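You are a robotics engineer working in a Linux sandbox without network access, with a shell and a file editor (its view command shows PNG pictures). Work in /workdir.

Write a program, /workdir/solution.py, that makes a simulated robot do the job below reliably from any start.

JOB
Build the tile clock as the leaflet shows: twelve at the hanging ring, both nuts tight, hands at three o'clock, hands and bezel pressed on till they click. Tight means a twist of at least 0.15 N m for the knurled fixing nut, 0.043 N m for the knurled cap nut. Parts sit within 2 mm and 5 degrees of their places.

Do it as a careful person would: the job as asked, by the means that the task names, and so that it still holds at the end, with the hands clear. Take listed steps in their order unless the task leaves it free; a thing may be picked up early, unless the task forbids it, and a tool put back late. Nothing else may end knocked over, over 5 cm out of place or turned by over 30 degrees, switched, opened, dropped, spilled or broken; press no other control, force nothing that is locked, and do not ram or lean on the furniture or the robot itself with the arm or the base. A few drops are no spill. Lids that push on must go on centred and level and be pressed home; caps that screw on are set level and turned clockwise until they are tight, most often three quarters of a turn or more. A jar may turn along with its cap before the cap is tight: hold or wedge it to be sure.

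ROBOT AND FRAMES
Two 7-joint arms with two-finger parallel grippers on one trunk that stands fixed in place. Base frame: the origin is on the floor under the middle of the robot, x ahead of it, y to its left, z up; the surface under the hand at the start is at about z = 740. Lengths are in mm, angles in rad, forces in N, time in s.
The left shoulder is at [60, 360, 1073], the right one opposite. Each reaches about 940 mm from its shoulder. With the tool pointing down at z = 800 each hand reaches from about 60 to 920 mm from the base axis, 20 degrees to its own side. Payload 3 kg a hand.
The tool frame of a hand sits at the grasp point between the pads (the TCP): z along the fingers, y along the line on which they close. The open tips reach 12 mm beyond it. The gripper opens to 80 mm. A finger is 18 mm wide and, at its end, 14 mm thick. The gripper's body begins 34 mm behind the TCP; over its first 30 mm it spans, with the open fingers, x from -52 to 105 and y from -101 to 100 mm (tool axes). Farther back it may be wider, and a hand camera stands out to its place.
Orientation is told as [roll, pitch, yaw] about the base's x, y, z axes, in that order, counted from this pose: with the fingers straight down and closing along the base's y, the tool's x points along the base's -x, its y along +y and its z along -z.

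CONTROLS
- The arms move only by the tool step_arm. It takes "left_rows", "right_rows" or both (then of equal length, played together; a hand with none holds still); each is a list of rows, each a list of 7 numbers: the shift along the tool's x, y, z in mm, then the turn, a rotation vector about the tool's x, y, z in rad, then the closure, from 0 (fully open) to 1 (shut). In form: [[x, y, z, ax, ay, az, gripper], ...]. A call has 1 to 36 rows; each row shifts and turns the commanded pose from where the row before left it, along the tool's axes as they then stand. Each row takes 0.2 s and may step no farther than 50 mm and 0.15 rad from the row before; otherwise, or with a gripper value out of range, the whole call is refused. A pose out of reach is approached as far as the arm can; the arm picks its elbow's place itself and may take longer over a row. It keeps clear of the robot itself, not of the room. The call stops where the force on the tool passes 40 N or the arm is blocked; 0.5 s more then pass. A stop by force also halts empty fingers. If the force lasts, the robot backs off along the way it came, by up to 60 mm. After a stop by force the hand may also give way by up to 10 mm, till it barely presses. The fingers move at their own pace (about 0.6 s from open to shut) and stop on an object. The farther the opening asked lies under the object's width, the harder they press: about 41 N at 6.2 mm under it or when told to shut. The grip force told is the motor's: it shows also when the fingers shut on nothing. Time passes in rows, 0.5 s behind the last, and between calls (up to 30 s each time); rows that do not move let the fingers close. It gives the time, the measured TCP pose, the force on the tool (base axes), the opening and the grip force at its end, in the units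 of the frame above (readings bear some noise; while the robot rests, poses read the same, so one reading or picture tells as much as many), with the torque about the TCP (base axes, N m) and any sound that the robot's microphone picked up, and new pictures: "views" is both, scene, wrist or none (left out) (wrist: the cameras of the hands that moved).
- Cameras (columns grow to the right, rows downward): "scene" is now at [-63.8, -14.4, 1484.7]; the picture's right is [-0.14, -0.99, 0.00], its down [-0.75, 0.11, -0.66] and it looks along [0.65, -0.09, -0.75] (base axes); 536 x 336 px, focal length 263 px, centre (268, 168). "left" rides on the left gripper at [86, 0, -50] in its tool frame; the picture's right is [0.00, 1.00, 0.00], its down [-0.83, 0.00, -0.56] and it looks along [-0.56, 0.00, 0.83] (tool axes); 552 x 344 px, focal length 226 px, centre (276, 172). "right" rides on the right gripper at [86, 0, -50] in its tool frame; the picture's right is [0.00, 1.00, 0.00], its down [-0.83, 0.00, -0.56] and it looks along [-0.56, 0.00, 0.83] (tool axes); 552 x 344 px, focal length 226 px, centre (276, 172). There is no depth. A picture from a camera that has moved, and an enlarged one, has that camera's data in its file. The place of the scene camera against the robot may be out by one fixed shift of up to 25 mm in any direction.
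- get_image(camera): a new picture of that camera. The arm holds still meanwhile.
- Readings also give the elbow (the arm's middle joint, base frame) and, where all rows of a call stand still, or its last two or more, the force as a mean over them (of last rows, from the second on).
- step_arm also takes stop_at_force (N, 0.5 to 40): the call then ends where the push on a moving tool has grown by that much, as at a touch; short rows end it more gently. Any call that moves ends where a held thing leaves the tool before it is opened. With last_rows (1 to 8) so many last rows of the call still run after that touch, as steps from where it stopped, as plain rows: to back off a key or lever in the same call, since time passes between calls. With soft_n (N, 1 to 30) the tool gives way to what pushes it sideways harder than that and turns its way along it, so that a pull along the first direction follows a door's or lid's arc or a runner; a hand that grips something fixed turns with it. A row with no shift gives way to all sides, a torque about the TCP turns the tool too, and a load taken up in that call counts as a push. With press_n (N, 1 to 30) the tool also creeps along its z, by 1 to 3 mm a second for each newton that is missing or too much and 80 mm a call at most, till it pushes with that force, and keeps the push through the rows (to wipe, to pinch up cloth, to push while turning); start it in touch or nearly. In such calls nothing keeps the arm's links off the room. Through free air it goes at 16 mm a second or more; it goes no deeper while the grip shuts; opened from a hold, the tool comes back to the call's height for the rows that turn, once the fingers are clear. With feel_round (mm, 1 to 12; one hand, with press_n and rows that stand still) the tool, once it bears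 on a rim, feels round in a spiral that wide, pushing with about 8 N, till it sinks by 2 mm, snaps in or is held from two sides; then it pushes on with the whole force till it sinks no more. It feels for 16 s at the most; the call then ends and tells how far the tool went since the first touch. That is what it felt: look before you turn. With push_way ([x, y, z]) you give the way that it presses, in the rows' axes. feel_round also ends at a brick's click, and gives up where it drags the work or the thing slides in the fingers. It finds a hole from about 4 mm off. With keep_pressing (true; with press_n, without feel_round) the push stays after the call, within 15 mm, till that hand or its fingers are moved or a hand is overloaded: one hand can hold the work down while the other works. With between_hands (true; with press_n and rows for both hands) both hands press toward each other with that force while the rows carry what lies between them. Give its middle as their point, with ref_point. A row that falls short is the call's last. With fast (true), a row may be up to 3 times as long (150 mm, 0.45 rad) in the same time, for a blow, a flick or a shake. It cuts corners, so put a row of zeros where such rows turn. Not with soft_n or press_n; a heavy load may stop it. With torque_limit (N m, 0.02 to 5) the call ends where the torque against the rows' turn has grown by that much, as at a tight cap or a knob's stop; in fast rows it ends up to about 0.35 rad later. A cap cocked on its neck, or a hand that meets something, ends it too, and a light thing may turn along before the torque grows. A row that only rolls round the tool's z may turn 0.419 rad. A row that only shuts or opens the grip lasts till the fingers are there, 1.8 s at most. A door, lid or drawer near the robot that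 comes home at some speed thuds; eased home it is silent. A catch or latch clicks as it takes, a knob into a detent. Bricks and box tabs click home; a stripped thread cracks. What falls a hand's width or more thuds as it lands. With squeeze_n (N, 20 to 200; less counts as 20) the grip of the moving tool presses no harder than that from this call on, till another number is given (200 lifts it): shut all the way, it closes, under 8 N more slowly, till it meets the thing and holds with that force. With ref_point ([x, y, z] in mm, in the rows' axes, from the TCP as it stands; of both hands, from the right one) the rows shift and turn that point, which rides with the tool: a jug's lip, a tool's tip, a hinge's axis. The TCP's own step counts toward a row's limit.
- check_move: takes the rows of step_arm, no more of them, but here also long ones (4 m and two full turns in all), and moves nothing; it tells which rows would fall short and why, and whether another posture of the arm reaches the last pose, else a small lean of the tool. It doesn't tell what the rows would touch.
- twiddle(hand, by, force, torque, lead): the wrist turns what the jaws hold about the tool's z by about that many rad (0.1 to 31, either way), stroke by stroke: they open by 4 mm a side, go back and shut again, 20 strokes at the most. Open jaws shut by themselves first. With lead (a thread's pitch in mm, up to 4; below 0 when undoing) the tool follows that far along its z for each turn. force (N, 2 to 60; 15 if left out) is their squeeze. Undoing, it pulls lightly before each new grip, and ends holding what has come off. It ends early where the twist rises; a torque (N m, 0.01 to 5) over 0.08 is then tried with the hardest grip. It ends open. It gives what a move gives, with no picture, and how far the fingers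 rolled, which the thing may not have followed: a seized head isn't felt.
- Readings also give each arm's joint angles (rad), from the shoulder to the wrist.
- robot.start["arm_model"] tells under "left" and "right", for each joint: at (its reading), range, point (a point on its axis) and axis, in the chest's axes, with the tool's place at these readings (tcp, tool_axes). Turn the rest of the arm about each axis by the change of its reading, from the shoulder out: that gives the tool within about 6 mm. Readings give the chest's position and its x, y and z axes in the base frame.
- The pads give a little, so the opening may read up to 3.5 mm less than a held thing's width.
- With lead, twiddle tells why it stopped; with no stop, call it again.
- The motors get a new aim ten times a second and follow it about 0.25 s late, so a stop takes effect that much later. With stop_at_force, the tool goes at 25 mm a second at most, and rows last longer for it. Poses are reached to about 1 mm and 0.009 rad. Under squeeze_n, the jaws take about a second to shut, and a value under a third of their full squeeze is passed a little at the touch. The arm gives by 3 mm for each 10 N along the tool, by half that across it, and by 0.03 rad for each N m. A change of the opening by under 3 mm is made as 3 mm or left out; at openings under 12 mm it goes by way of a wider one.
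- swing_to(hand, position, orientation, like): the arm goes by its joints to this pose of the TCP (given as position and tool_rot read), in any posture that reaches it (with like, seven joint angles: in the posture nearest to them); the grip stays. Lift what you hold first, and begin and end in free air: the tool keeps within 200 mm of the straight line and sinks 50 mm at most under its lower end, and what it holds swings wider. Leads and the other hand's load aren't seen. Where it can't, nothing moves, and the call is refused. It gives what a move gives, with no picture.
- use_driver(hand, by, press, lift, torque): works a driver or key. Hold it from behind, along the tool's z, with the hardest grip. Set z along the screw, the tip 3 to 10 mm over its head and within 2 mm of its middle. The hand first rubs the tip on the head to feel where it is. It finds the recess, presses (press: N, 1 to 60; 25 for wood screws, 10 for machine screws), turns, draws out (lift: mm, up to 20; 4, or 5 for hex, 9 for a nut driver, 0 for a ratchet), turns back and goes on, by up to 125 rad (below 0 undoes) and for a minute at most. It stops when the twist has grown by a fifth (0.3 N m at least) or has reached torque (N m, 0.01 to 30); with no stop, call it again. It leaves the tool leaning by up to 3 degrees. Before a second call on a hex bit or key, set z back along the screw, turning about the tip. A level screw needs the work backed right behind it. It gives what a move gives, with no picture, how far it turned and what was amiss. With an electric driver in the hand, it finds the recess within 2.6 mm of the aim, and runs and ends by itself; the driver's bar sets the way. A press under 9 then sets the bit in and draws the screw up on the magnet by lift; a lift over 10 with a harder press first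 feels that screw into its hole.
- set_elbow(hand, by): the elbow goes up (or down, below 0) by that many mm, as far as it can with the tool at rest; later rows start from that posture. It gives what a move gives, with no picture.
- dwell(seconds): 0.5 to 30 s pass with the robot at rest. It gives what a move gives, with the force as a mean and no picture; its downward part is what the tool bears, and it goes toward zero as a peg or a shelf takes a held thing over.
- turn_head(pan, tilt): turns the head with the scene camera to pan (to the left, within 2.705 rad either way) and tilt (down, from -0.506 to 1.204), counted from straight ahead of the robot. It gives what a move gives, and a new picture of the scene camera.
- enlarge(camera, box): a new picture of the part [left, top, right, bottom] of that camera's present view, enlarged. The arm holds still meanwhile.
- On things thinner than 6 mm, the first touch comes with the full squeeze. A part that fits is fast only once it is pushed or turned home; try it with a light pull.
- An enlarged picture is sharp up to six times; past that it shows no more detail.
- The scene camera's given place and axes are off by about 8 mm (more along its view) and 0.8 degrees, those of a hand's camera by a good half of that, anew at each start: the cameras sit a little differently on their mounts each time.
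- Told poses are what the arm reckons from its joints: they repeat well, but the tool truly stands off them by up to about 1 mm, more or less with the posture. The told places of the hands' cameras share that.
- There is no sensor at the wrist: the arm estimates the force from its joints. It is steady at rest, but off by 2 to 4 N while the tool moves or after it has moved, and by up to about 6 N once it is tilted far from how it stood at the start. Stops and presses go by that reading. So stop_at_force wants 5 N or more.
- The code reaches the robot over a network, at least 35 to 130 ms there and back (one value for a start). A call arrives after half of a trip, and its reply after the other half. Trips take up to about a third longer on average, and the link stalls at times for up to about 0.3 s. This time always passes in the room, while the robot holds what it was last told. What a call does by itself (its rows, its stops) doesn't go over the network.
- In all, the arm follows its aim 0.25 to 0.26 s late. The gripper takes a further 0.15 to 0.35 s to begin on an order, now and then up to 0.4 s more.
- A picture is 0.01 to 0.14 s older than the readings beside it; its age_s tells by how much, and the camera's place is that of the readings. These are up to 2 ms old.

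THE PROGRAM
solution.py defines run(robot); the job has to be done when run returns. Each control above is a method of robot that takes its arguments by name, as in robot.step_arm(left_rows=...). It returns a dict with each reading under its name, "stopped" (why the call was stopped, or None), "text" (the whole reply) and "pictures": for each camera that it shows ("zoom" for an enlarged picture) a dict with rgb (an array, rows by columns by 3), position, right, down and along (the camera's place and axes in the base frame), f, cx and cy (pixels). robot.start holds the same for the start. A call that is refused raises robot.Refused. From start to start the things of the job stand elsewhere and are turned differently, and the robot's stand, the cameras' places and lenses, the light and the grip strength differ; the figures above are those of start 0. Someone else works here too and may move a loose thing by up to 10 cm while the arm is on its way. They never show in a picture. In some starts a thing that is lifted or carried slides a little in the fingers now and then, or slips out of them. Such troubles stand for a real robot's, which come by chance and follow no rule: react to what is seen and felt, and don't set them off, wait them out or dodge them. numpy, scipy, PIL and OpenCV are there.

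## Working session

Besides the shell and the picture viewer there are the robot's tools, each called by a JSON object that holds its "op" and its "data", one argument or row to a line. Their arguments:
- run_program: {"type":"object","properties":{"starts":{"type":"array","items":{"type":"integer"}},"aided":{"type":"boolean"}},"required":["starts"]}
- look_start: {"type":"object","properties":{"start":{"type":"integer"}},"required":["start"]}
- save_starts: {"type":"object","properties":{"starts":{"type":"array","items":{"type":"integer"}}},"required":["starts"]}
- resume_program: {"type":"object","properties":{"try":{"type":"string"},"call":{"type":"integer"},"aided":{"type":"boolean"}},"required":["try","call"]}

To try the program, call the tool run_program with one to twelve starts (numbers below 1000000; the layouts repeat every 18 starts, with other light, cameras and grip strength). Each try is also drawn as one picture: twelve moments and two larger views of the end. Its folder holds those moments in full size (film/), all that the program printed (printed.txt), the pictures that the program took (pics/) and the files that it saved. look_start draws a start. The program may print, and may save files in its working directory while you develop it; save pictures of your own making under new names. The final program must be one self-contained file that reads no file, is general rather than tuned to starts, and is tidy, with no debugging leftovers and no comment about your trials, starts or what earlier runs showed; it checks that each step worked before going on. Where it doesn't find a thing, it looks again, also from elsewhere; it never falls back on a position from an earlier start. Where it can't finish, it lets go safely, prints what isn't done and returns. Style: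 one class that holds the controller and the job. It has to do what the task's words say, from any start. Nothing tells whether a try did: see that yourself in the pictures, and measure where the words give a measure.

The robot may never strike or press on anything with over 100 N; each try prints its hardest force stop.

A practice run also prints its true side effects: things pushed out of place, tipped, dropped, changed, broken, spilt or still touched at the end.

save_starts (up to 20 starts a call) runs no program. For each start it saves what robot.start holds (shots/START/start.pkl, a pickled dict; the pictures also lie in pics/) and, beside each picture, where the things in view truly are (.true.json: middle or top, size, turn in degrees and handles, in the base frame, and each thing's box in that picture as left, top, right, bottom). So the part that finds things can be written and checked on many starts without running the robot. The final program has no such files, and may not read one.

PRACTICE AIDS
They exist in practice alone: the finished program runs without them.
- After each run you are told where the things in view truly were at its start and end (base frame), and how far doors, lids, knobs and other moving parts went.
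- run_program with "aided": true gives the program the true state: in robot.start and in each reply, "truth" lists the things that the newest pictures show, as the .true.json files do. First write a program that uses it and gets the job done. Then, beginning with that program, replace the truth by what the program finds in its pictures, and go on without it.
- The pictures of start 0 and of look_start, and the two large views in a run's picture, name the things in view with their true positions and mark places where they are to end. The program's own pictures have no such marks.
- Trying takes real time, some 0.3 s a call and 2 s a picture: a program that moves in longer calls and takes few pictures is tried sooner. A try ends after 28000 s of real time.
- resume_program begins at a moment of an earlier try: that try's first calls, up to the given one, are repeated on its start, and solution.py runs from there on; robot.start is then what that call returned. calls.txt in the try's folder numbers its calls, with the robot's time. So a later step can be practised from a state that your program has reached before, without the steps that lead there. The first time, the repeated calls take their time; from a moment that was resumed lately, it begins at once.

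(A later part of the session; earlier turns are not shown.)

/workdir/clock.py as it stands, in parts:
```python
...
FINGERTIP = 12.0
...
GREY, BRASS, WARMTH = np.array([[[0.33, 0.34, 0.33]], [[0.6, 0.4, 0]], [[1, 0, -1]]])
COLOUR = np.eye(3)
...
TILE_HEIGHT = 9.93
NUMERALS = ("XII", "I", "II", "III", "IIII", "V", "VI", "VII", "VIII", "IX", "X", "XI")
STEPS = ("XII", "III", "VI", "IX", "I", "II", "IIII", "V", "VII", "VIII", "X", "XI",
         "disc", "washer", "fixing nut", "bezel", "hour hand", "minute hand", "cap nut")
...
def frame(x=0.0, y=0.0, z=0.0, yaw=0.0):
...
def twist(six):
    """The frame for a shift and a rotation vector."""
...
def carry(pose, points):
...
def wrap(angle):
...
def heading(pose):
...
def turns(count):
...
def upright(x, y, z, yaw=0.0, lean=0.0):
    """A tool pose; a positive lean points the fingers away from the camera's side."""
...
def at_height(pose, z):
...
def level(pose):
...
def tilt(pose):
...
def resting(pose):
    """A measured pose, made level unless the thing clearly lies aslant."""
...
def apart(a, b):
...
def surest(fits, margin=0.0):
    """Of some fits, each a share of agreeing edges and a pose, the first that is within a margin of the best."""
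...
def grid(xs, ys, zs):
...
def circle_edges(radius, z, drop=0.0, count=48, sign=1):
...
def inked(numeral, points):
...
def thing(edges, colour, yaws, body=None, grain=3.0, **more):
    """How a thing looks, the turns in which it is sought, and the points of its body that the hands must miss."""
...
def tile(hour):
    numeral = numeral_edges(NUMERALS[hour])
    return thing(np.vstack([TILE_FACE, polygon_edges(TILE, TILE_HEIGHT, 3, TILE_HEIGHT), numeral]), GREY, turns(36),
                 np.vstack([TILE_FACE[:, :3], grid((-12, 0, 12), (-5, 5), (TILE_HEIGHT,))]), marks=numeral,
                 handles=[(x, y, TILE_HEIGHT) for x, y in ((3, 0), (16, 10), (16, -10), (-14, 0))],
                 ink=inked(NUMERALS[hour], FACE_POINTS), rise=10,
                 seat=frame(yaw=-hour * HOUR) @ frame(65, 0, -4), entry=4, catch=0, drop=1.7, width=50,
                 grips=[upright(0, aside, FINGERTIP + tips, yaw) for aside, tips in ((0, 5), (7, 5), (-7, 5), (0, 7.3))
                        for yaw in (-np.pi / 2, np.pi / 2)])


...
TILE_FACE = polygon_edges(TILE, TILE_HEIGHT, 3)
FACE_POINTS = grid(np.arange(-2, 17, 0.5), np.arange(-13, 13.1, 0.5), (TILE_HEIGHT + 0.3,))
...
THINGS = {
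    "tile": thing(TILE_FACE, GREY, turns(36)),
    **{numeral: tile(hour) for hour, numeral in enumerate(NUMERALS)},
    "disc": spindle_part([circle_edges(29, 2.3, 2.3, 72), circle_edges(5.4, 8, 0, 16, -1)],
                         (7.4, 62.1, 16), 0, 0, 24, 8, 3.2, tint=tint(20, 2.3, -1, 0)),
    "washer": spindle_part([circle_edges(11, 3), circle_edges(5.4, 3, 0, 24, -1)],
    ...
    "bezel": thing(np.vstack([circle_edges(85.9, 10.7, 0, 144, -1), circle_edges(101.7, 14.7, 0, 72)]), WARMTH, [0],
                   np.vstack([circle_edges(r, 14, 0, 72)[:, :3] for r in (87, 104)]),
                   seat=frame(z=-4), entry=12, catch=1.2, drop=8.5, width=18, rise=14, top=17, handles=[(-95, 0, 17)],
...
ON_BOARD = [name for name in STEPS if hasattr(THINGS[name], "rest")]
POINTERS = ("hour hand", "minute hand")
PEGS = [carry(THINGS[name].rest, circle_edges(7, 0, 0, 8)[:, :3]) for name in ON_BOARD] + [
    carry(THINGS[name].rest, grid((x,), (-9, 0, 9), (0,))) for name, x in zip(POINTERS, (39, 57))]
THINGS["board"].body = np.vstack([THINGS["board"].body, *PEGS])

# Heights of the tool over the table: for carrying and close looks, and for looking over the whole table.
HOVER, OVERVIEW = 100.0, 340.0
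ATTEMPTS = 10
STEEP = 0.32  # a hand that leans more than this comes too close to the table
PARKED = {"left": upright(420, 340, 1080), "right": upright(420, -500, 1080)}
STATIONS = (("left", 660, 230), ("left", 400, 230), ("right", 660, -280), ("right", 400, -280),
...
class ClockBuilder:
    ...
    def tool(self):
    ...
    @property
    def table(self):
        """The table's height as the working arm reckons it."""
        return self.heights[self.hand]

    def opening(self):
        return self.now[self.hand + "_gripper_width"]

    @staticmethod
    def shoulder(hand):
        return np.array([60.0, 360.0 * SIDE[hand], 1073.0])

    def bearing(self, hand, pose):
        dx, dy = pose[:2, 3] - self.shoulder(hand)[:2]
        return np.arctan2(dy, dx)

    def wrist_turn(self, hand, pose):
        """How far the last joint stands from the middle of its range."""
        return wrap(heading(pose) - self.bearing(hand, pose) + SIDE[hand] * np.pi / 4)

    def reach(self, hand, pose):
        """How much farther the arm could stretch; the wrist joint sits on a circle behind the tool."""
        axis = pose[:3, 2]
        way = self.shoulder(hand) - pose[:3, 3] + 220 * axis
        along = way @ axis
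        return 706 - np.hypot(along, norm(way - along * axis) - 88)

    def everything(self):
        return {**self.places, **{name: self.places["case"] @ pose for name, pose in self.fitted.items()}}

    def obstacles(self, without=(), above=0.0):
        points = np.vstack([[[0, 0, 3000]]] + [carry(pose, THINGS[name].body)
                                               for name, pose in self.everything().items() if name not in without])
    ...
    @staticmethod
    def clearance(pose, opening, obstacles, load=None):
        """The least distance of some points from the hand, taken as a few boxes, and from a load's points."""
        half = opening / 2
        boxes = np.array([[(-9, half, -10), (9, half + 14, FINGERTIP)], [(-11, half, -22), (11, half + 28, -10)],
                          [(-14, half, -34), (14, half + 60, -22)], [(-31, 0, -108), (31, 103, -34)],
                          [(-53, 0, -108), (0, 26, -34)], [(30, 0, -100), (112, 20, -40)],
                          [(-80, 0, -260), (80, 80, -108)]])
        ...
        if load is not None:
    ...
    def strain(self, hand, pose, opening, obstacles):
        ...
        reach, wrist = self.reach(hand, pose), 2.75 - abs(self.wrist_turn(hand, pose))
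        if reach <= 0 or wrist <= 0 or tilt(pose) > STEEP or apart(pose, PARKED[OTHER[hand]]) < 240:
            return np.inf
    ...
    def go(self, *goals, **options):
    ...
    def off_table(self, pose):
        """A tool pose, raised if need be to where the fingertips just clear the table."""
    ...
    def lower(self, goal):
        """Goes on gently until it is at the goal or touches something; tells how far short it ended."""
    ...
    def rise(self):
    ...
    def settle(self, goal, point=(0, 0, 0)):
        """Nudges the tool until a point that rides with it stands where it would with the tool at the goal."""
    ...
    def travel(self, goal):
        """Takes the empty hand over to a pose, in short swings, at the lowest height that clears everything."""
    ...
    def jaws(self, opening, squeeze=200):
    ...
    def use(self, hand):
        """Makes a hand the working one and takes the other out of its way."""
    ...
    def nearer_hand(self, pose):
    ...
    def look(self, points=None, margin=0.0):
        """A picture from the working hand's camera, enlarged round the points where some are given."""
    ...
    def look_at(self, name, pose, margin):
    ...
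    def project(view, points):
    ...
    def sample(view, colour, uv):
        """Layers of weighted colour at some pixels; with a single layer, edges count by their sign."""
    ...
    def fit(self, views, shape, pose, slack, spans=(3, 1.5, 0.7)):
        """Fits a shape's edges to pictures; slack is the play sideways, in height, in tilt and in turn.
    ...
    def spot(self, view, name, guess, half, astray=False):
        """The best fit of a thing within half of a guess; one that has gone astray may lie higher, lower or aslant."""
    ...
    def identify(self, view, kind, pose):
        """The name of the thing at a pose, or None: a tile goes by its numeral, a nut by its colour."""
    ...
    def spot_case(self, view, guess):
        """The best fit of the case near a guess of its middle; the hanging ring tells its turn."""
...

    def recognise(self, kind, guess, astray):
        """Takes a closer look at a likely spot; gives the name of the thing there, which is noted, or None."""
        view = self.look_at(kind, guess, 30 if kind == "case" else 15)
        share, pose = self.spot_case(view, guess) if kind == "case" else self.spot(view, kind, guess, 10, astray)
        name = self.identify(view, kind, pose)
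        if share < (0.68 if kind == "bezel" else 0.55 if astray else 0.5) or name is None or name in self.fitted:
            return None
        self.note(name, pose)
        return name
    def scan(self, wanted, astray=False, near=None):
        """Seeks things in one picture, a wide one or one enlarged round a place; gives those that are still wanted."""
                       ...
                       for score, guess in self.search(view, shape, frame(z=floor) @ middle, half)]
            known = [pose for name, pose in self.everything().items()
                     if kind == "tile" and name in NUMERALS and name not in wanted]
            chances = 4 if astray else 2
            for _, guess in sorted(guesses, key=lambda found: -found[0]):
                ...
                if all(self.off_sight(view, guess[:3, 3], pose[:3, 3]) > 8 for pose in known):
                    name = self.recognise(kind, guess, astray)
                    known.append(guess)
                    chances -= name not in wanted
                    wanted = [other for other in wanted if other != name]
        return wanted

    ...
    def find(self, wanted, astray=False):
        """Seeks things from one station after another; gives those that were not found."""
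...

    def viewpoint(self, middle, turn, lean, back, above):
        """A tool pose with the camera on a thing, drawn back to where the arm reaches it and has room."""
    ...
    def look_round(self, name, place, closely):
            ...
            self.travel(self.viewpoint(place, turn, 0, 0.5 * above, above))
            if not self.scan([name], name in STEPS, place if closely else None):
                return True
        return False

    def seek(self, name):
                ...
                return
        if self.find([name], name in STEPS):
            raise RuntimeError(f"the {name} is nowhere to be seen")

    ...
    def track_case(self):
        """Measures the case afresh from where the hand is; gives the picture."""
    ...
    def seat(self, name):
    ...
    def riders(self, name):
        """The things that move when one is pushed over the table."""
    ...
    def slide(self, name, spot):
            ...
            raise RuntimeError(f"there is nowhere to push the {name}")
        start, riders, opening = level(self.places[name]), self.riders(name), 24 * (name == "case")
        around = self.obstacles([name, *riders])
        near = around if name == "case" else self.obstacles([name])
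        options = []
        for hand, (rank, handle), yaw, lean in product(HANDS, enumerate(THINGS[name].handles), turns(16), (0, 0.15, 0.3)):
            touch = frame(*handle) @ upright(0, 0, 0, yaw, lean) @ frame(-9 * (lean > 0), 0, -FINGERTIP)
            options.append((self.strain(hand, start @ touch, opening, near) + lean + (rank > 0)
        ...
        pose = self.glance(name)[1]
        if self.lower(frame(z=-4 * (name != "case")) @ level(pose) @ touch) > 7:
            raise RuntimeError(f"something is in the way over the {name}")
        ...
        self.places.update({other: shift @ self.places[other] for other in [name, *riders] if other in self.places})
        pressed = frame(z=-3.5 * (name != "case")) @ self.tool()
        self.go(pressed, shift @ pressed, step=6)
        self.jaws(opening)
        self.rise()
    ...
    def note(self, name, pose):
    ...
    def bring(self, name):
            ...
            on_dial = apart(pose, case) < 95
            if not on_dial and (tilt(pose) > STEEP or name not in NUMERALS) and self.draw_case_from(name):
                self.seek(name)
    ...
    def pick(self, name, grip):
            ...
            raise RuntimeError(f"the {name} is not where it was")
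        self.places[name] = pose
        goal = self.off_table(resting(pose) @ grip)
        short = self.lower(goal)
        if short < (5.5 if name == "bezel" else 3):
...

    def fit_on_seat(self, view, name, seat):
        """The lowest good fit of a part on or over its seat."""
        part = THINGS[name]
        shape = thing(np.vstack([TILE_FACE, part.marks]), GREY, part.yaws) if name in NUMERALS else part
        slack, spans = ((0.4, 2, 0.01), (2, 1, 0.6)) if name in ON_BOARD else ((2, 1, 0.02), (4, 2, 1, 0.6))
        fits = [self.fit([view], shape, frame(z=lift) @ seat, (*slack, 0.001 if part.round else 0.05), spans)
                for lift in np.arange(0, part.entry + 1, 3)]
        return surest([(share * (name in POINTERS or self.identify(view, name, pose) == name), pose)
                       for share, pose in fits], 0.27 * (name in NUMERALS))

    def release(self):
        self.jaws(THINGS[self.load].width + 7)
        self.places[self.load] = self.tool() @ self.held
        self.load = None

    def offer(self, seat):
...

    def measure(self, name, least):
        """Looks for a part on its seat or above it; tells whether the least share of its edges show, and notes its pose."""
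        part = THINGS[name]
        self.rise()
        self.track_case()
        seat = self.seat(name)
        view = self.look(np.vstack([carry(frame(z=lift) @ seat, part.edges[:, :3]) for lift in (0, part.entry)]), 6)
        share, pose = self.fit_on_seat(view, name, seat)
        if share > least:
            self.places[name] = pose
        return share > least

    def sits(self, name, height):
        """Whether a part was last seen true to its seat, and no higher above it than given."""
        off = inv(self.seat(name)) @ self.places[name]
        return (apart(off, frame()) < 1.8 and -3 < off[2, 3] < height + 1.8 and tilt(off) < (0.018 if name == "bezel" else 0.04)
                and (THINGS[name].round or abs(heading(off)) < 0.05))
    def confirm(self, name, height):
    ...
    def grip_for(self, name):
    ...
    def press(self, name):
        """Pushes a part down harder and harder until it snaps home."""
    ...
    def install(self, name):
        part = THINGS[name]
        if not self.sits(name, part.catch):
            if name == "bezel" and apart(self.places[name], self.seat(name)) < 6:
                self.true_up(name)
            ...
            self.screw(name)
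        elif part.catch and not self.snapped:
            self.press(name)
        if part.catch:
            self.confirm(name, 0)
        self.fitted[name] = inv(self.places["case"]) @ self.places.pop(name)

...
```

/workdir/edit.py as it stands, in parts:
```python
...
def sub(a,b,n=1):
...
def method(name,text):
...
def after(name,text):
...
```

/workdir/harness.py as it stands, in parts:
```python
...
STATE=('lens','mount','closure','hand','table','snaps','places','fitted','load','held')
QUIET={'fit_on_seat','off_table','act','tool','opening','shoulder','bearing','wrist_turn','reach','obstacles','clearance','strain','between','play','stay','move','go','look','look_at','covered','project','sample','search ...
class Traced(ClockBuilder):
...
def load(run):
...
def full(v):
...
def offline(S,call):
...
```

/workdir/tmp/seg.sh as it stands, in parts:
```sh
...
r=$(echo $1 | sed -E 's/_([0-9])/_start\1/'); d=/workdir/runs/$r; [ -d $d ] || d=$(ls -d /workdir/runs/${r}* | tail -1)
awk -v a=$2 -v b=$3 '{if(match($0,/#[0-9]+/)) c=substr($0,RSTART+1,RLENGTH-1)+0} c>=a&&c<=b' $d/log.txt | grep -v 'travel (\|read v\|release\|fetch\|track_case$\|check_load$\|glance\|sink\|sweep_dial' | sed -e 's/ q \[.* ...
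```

View /workdir/tmp/a.png

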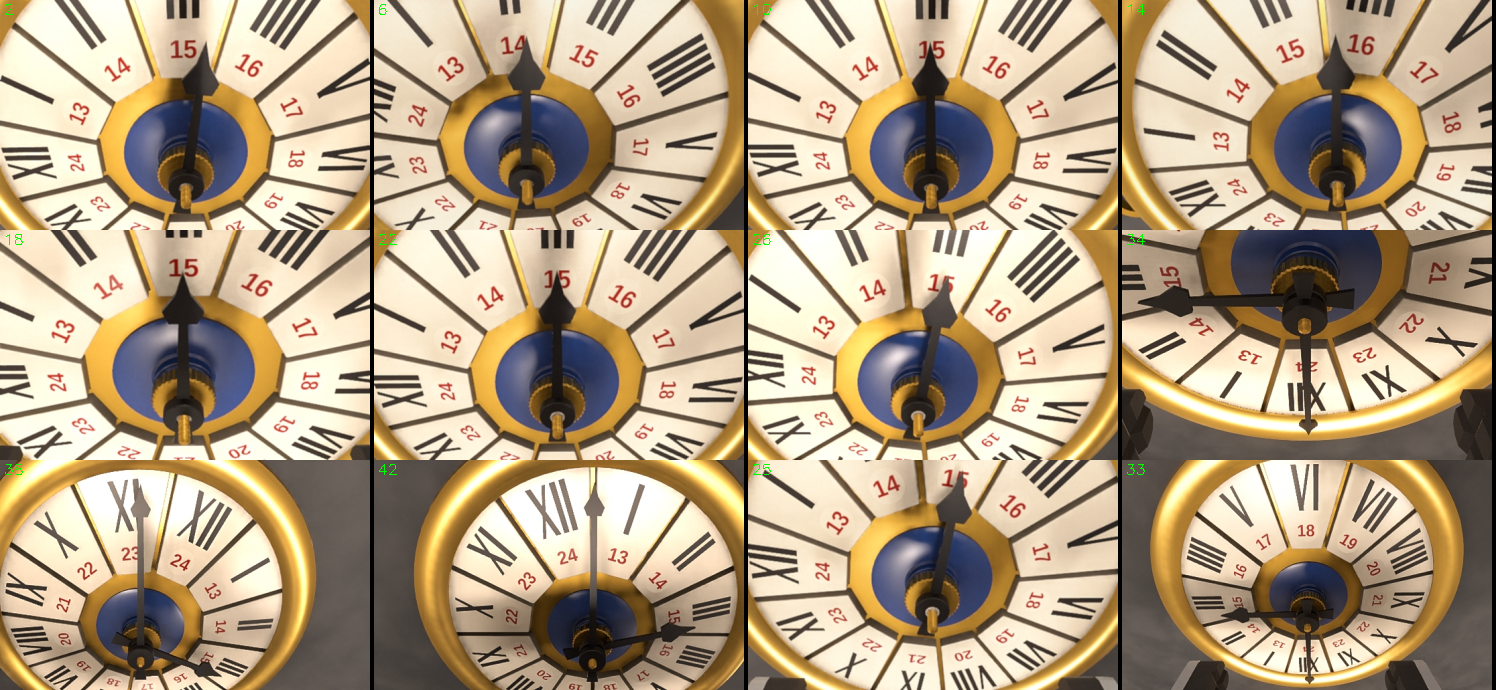

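```bash
cd /workdir; cat > tmp/k2.py <<'E'
import sys; sys.path.insert(0,'/workdir')
from harness import *
def pointing(b,view,name,seat):
    e=THINGS[name].edges; e=e[e[:,0]>12]
    yaws=wrap(turns(360))
    poses=np.array([seat@frame(z=lift,yaw=yaw) for yaw in yaws for lift in (0,2,4)])
    inside,outside=(b.sample(view,GREY,b.project(view,np.array([carry(p,e[:,:3]+k*e[:,3:6]) for p in poses])))[0] for k in (-.8,1.5))
    s=np.nan_to_num(np.clip((outside-inside)/(outside+inside+1),-.1,.15)).mean(1)/.15
    s=s.reshape(360,3).max(1); k=s.argmax(); far=np.abs(wrap(yaws-yaws[k]))>.08
    return np.degrees(yaws[k]),s[k],s[far].max(),np.degrees(yaws[far][s[far].argmax()])
V,S=load('052_19')
for i,n,a in [(0,0,-7),(4,0,25),(8,0,0),(12,0,-20),(16,0,0),(20,0,0),(24,0,0),(32,1,0),(36,1,25),(40,1,-15)]:
    n=POINTERS[n]; b=offline(S,V[i+1]['call']); seat=b.seat(n); o=[]
    for k in (0,1):
        o.append('%4.0f %.2f %.2f %4.0f'%pointing(b,full(V[i+k]),n,seat))
    v=full(V[i+1]); part=THINGS[n]; blade=thing(part.edges[part.edges[:,0]>12],COLOUR,part.yaws)
    for shape in (part,blade):
        r=[b.fit([v],shape,seat@frame(z=1,yaw=np.radians(a+d)),(.4,2,.01,.05),(2,1,.6)) for d in (0,-15,-7,7,15)]
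        o.append('%.2f %5.1f z%.1f / %.2f'%(r[0][0],np.degrees(heading(inv(seat)@r[0][1])),(inv(seat)@r[0][1])[2,3],max(x[0] for x in r[1:])))
    print(n[:4],'%4d'%a,' | '.join(o))
E
time python3 tmp/k2.py;  bash tmp/seg.sh 046_7 707 738 170 | grep  'press_n\|!!\|sits'; bash tmp/seg.sh 046_9 850 884 170 | grep  'press_n\|!!\|sits'
```

```text
hour   -7   -8 0.78 0.47  161 |   -8 0.98 0.42   -3 | 0.83  -7.4 z1.4 / 0.52 | 0.93  -7.4 z0.6 / 0.28
hour   25   25 0.72 0.48 -167 |   25 0.86 0.40 -166 | 0.77  25.2 z1.7 / 0.53 | 0.88  25.1 z1.0 / 0.35
hour    0    0 0.96 0.44   82 |    0 0.98 0.42   82 | 0.75   0.3 z1.9 / 0.50 | 0.97   0.2 z1.0 / 0.28
hour  -20  -20 0.73 0.46  167 |  -20 0.83 0.45  166 | 0.84 -19.5 z1.4 / 0.55 | 0.95 -19.5 z0.5 / 0.30
hour    0    1 0.88 0.50  161 |    0 0.90 0.46  161 | 0.81   0.2 z1.2 / 0.63 | 0.85   0.0 z1.5 / 0.40
hour    0    0 0.94 0.43   82 |    0 0.98 0.42   82 | 0.84  -0.3 z0.1 / 0.57 | 0.97  -0.2 z-0.3 / 0.33
hour    0    1 0.62 0.43 -163 |    1 0.59 0.39 -163 | 0.82   0.1 z0.6 / 0.59 | 0.95   0.1 z0.2 / 0.33
minu    0    1 0.60 0.46   20 |   -1 0.68 0.45   20 | 0.65   0.1 z1.7 / 0.56 | 0.66   0.1 z0.4 / 0.51
minu   25   24 0.57 0.52 -168 |   24 0.58 0.51   16 | 0.77  24.3 z2.8 / 0.52 | 0.98  24.3 z0.6 / 0.42
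minu  -15  -16 0.67 0.62  165 |  165 0.67 0.64  -16 | 0.74 -15.7 z2.7 / 0.45 | 0.90 -15.7 z0.8 / 0.26
sits minute hand False (-0.1 -0.1 5.9|1.3|-0.0 -0.5)
!! confirm the minute hand does not sit right (605.9 -68.9 840.6|-6.4|-0.5 0.4) [0.654, 0.73, 0.01, 1.606, 0.005, 0.808, 0.546] 
sits minute hand True (-0.0 0.2 1.6|-1.5|0.1 0.0)
#733 step_arm {'press_n': 12} (606.1 -69.1 808.1|-6.5|-0.0 -0.1) F [-2.6, 0.9, 10.8] w 9.50 | None | heard None 
#734 step_arm {'press_n': 18} (606.2 -69.1 807.9|-6.5|-0.0 -0.2) F [-5.7, -1.2, 18.7] w 9.50 | None | heard None 
#735 step_arm {'press_n': 24} (606.1 -69.1 806.9|-6.5|-0.0 -0.2) F [-8.3, -2.8, 25.1] w 9.50 | None | heard snap 
sits minute hand True (-0.0 -0.3 0.6|0.5|0.0 -0.2)
sits minute hand False (0.0 0.0 5.7|-1.5|-0.0 0.4)
!! confirm the minute hand does not sit right (693.4 -54.1 838.6|-3.3|0.7 -2.1) [0.536, 0.929, 0.07, 1.258, -0.105, 0.934, 0.581] 
sits minute hand True (-0.1 0.3 1.4|-2.6|0.0 0.3)
#879 step_arm {'press_n': 12} (694.7 -54.1 806.7|-2.8|-0.0 -0.4) F [-5.4, -3.2, 12.8] w 7.90 | None | heard None 
#880 step_arm {'press_n': 18} (694.7 -54.0 806.6|-2.8|0.0 -0.5) F [-5.3, -4.0, 17.6] w 7.90 | None | heard None 
#881 step_arm {'press_n': 24} (694.8 -53.7 805.8|-2.8|0.0 -0.5) F [-9.7, -5.0, 23.7] w 7.90 | None | heard snap 
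sits minute hand True (0.1 -0.1 0.1|-1.4|0.0 -0.1)
real	0m4.338s
user	0m4.419s
sys	0m0.112s
```

```bash
cd /workdir; cp clock.py tmp/clock_c8a.py; cat > tmp/e.py <<'E'
import sys; sys.path.insert(0,'/workdir')
from edit import *
# hand solids, table clearance
sub('''STEEP = 0.32  # a hand that leans more than this comes too close to the table
''','')
sub('''# Heights of the tool over the table''','''

def hand_boxes(opening):
    """Half of the hand, on the side of its positive y, as the low and high corners of a few boxes."""
    half = opening / 2
    return np.array([[(-9, half, -10), (9, half + 14, FINGERTIP)], [(-11, half, -22), (11, half + 28, -10)],
                     [(-14, half, -34), (14, half + 60, -22)], [(-31, 0, -108), (31, 103, -34)],
                     [(-53, 0, -108), (0, 26, -34)], [(30, 0, -100), (112, 20, -40)], [(-80, 0, -260), (80, 80, -108)]])


# Heights of the tool over the table''')
sub("\n\n\n\ndef hand_boxes","\n\n\ndef hand_boxes")
method('clearance','''
    @staticmethod
    def clearance(pose, opening, obstacles, load=None):
        """The least distance of some points from the hand and from the box round a load's points."""
        points = carry(inv(pose), obstacles)
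        mirrored = np.c_[points[:, 0], np.abs(points[:, 1]), points[:, 2]]
        gaps = [np.maximum(low - mirrored, mirrored - high) for low, high in hand_boxes(opening)]
        if load is not None:
            gaps.append(np.maximum(load.min(0) - points, points - load.max(0)))
        return norm(np.maximum(gaps, 0), axis=2).min()

    def grounded(self, pose, opening):
        """Whether the hand would run into the table; its fingertips may just meet it."""
        upward = pose[2, :3] * [1, -np.sign(pose[2, 1]), 1]
        heights = pose[2, 3] - self.table + (hand_boxes(opening) * upward).min(1).sum(1)
        return heights[0] < -3 or heights[1:].min() < 4
''')
sub("wrist <= 0 or tilt(pose) > STEEP or apart","wrist <= 0 or self.grounded(pose, opening) or apart")
sub("(tilt(pose) > STEEP or name not in NUMERALS)","(tilt(pose) > 0.1 or name not in NUMERALS)")
sub('''THINGS["board"].body = np.vstack([THINGS["board"].body, *PEGS])''',
    '''THINGS["board"].body = np.vstack([THINGS["board"].body, grid(range(-12, 190, 16), range(-6, 100, 16), (10,)), *PEGS])''')
sub("np.vstack([circle_edges(r, 14, 0, 72)[:, :3] for r in (87, 104)])","np.vstack([circle_edges(r, z, 0, 72)[:, :3] for r, z in ((87, 14), (95, 17), (104, 14))])")
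sub("ink=inked(NUMERALS[hour], FACE_POINTS), rise=10,","ink=inked(NUMERALS[hour], FACE_POINTS), rise=10, top=TILE_HEIGHT,")
# finding
method('recognise','''
    def recognise(self, kind, guess, astray):
        """Takes a closer look at a likely spot; gives the name and pose of the loose thing there, if there is one."""
        view = self.look_at(kind, guess, 30 if kind == "case" else 15)
        share, pose = self.spot_case(view, guess) if kind == "case" else self.spot(view, kind, guess, 10, astray)
        sure = share > (0.68 if kind == "bezel" else 0.55 if astray else 0.5)
        return self.identify(view, kind, pose) if sure else None, pose
''')
sub("gives the name and pose of the loose thing there, if there is one.","gives the name of the thing there, or None, and its pose.")
sub('''            known = [pose for name, pose in self.everything().items()
                     if kind == "tile" and name in NUMERALS and name not in wanted]
''','''            alike = NUMERALS if kind == "tile" else ON_BOARD if kind in ON_BOARD else ()
            known = [pose for name, pose in self.everything().items() if name in alike and name not in wanted]
''')
sub('''                    name = self.recognise(kind, guess, astray)
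                    known.append(guess)
                    chances -= name not in wanted
                    wanted = [other for other in wanted if other != name]
''','''                    name, pose = self.recognise(kind, guess, astray)
                    known.append(guess)
                    if name in wanted:
                        self.note(name, pose)
                        wanted.remove(name)
                    else:
                        chances -= 1
''')
sub('''            if not self.scan([name], name in STEPS, place if closely else None):
                return True
        return False
''','''            if not self.scan([name], name in STEPS, place if closely else None) and self.pinpoint(name):
                return True
        return False
''')
after('viewpoint','''
    def pinpoint(self, name):
        """Measures a stray part from two sides, as one picture tells little of its height; tells whether they agree."""
        if name not in STEPS or name == "bezel":
            return True
        part, pose, views = THINGS[name], self.places[name], []
        self.use(self.nearer_hand(pose))
        for turn in np.array([0.7, -0.7]) + (0, -0.9, 0.7)[self.attempt % 3]:
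            self.travel(self.viewpoint(pose, turn, 0, 85, 140))
            views.append(self.look_at(name, pose, 20))
        pose = self.spot(views[0], name, pose, 15, astray=True)[1]
        sight = views[0]["eye"][:3, 3] - pose[:3, 3]
        leans = [level(pose) @ twist([0, 0, 0, *lean, 0]) for lean in ((0.4, 0), (-0.4, 0), (0, 0.4), (0, -0.4))]
        starts = [frame(*sight * rise / sight[2]) @ start for start in (pose, *leans) for rise in range(-12, 13, 4)]
        share, pose = surest(self.fit(views, part, start, (3, 3, 0.15, 0.001 if part.round else 0.1)) for start in starts)
        if share > 0.5:
            self.note(name, pose)
        return share > 0.5
''')
sub('''        if self.find([name], name in STEPS):
            raise''','''        if self.find([name], name in STEPS) or not self.pinpoint(name):
            raise''')
# slide
sub('''upright(0, 0, 0, yaw, lean) @ frame(-9 * (lean > 0), 0, -FINGERTIP)''','''upright(0, 0, 0, yaw, lean) @ frame(-9 * (lean > 0 and flat), 0, -FINGERTIP)''')
sub('''        start, riders, opening = level(self.places[name]), self.riders(name), 24 * (name == "case")
        around = self.obstacles([name, *riders])
        near = around if name == "case" else self.obstacles([name])
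''','''        start, riders, flat = level(self.places[name]), self.riders(name), name != "case"
        around, opening = self.obstacles([name, *riders]), 0 if flat else 24
        near = self.obstacles([name]) if flat else around
''')
sub('''frame(z=-4 * (name != "case")) @ level(pose)''','''frame(z=-4 * flat) @ level(pose)''')
sub('''        pressed = frame(z=-3.5 * (name != "case")) @ self.tool()
        self.go(pressed, shift @ pressed, step=6)
''','''        self.go(self.tool(), self.tool(), shift @ self.tool(), step=6, **({"press_n": 12} if flat else {}))
''')
# pick
sub('''        self.places[name] = pose
        goal = self.off_table(resting(pose) @ grip)
''','''        self.places[name] = pose = resting(pose)
        shallower = len(self.balked) % 2 * min(2, part.top + FINGERTIP - grip[2, 3] - 2.5)
        goal = self.off_table(frame(z=shallower) @ pose @ grip)
''')
# pointers
method('fit_on_seat','''
    def fit_on_seat(self, view, name, seat):
        """The lowest good fit of a part on or over its seat; a clock hand goes by its blade, which may be turned."""
        part = THINGS[name]
        shape, yaws = part, [0]
        if name in NUMERALS:
            shape = thing(np.vstack([TILE_FACE, part.marks]), GREY, part.yaws)
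        elif name in POINTERS:
            shape, yaws = thing(part.edges[part.edges[:, 0] > 12], COLOUR, part.yaws), np.linspace(-0.7, 0.7, 21)
        slack, spans = ((0.4, 2, 0.01), (2, 1, 0.6)) if name in ON_BOARD else ((2, 1, 0.02), (4, 2, 1, 0.6))
        fits = [self.fit([view], shape, seat @ frame(z=lift, yaw=yaw), (*slack, 0.001 if part.round else 0.05), spans)
                for lift in np.arange(0, part.entry + 1, 3) for yaw in yaws]
        return surest([(share * (name in POINTERS or self.identify(view, name, pose) == name), pose)
                       for share, pose in fits], 0.27 * (name in NUMERALS))
''')
method('measure','''
    def measure(self, name, least):
        """Looks for a part on its seat or above it; tells whether the least share of its edges show, and notes its pose."""
        part, margin = THINGS[name], 6
        self.rise()
        if name in POINTERS:
            self.jaws(80)
            least, margin = 0.55, 15
        self.track_case()
        seat = self.seat(name)
        view = self.look(np.vstack([carry(frame(z=lift) @ seat, part.edges[:, :3]) for lift in (0, part.entry)]), margin)
        share, pose = self.fit_on_seat(view, name, seat)
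        if share > least:
            self.places[name] = pose
        return share > least
''')
method('sits','''
    def askew(self, name):
        """How far a part was last seen turned from its seat."""
        return 0 if THINGS[name].round else heading(inv(self.seat(name)) @ self.places[name])

    def sits(self, name, height):
        """Whether a part was last seen true to its seat, and no higher above it than given; a loose hand may be turned."""
        off = inv(self.seat(name)) @ self.places[name]
        return (apart(off, frame()) < 1.8 and -3 < off[2, 3] < height + 1.8 and tilt(off) < (0.018 if name == "bezel" else 0.04)
                and (abs(self.askew(name)) < 0.08 or name in POINTERS and not self.snapped))
''')
after('true_up','''
    def aim(self, name):
        """Turns a clock hand that lies loose on the spindle to its hour, by the hub; once pressed home it is fast."""
        part = THINGS[name]
        for tolerance in (0.02, 0.025, 0.03, 0.035):
            if abs(self.askew(name)) < tolerance:
                return
            goal = self.seat(name) @ frame(z=part.catch + 0.8) @ self.grip_for(name)
            start = goal @ frame(yaw=-self.askew(name))
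            self.jaws(part.width + 10)
            self.travel(at_height(start, self.table + HOVER))
            self.lower(start)
            self.settle(start)
            self.jaws(0, 20)
            self.go(self.tool() @ inv(start) @ goal)
            self.jaws(part.width + 10)
            self.confirm(name, part.catch)
        raise RuntimeError(f"the {name} does not point at its hour")
''')
sub('''        if not self.sits(name, part.catch):
            if name == "bezel" and''','''        if not self.snapped and not self.sits(name, part.catch):
            if name == "bezel" and''')
sub('''        elif part.catch and not self.snapped:
            self.press(name)
''','''        elif part.catch and not self.snapped:
            if name in POINTERS:
                self.aim(name)
            self.press(name)
''')
E
python3 tmp/e.py; sed -i "s/'landmark','holds'/'landmark','askew','grounded','holds'/" harness.py; grep -n "snapped" clock.py; grep -h "heard [a-z]" runs/051*/log.txt | sed 's/.*| heard//' | awk '{$NF="";print}' | sort | uniq -c; grep -h "heard " runs/051*/log.txt | sed 's/.*| heard//' | awk '{print $1,$2~/^[0-9]/?"":$2}' | sort | uniq -c
```

```text
289:        self.snapped = False  # whether the part in work has been heard to snap home
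303:        self.snapped |= any(word in str(reply.get("heard")) for word in ("snap", "click"))
1124:                and (abs(self.askew(name)) < 0.08 or name in POINTERS and not self.snapped))
1187:            if not self.snapped:
1191:        if not self.snapped:
1192:            raise RuntimeError(f"the {name} has not snapped home")
1249:        if not self.snapped and not self.sits(name, part.catch):
1257:        elif part.catch and not self.snapped:
1305:        self.snapped, self.balked = False, []
     21 
    502 None 
     21 snap 
```

```bash
cd /workdir && python3 -c "import clock; print('ok')" && wc -l clock.py && cat tmp/rs.sh && cat solution.py | head -40
```

```text
ok
1335 clock.py
# rs.sh [run call]: write the dev solution.py (resume or from scratch)
cd /workdir
if [ -n "$1" ]; then r=",resume=('$1',$2)"; fi
printf "import sys; sys.path.insert(0,'/workdir')\nfrom harness import *\ndef run(robot): main(robot$r)\n" > solution.py
python3 -c "import harness"
import sys; sys.path.insert(0,'/workdir'); sys.path.insert(0,'/workdir/tmp')
from harness import *
from x2 import job
def run(robot): main(robot,job,resume=('051_19',981))
```

```bash
cd /workdir && timeout 560 python3 tmp/mock.py 0.3 1 2>&1 | tail -30
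```

```text
0 slide III 30; slide VII 40
1 down VI
2 slide V 50
3 slide VI 70; down VI; down VII
4 down VII
5 
6 slide VI 20
7 
8 slide VI 30; down VI; slide V 70; slide VIII 20
9 slide case 30; down III; slide VI 70; down VI; slide V 40; slide VII 50; slide board 40
10 slide V 30
11 down VI; down VII; slide VIII 40
12 slide V 60; slide VII 60; down VII; slide VIII 70
13 down VI; slide VIII 40
14 slide VI 50; down VI
15 down VI; down I
16 down VI; slide V 60; slide VII 30
17 slide case 70; down XII; down III; slide VI 80; down VI; slide V 80; slide VIII 40
```

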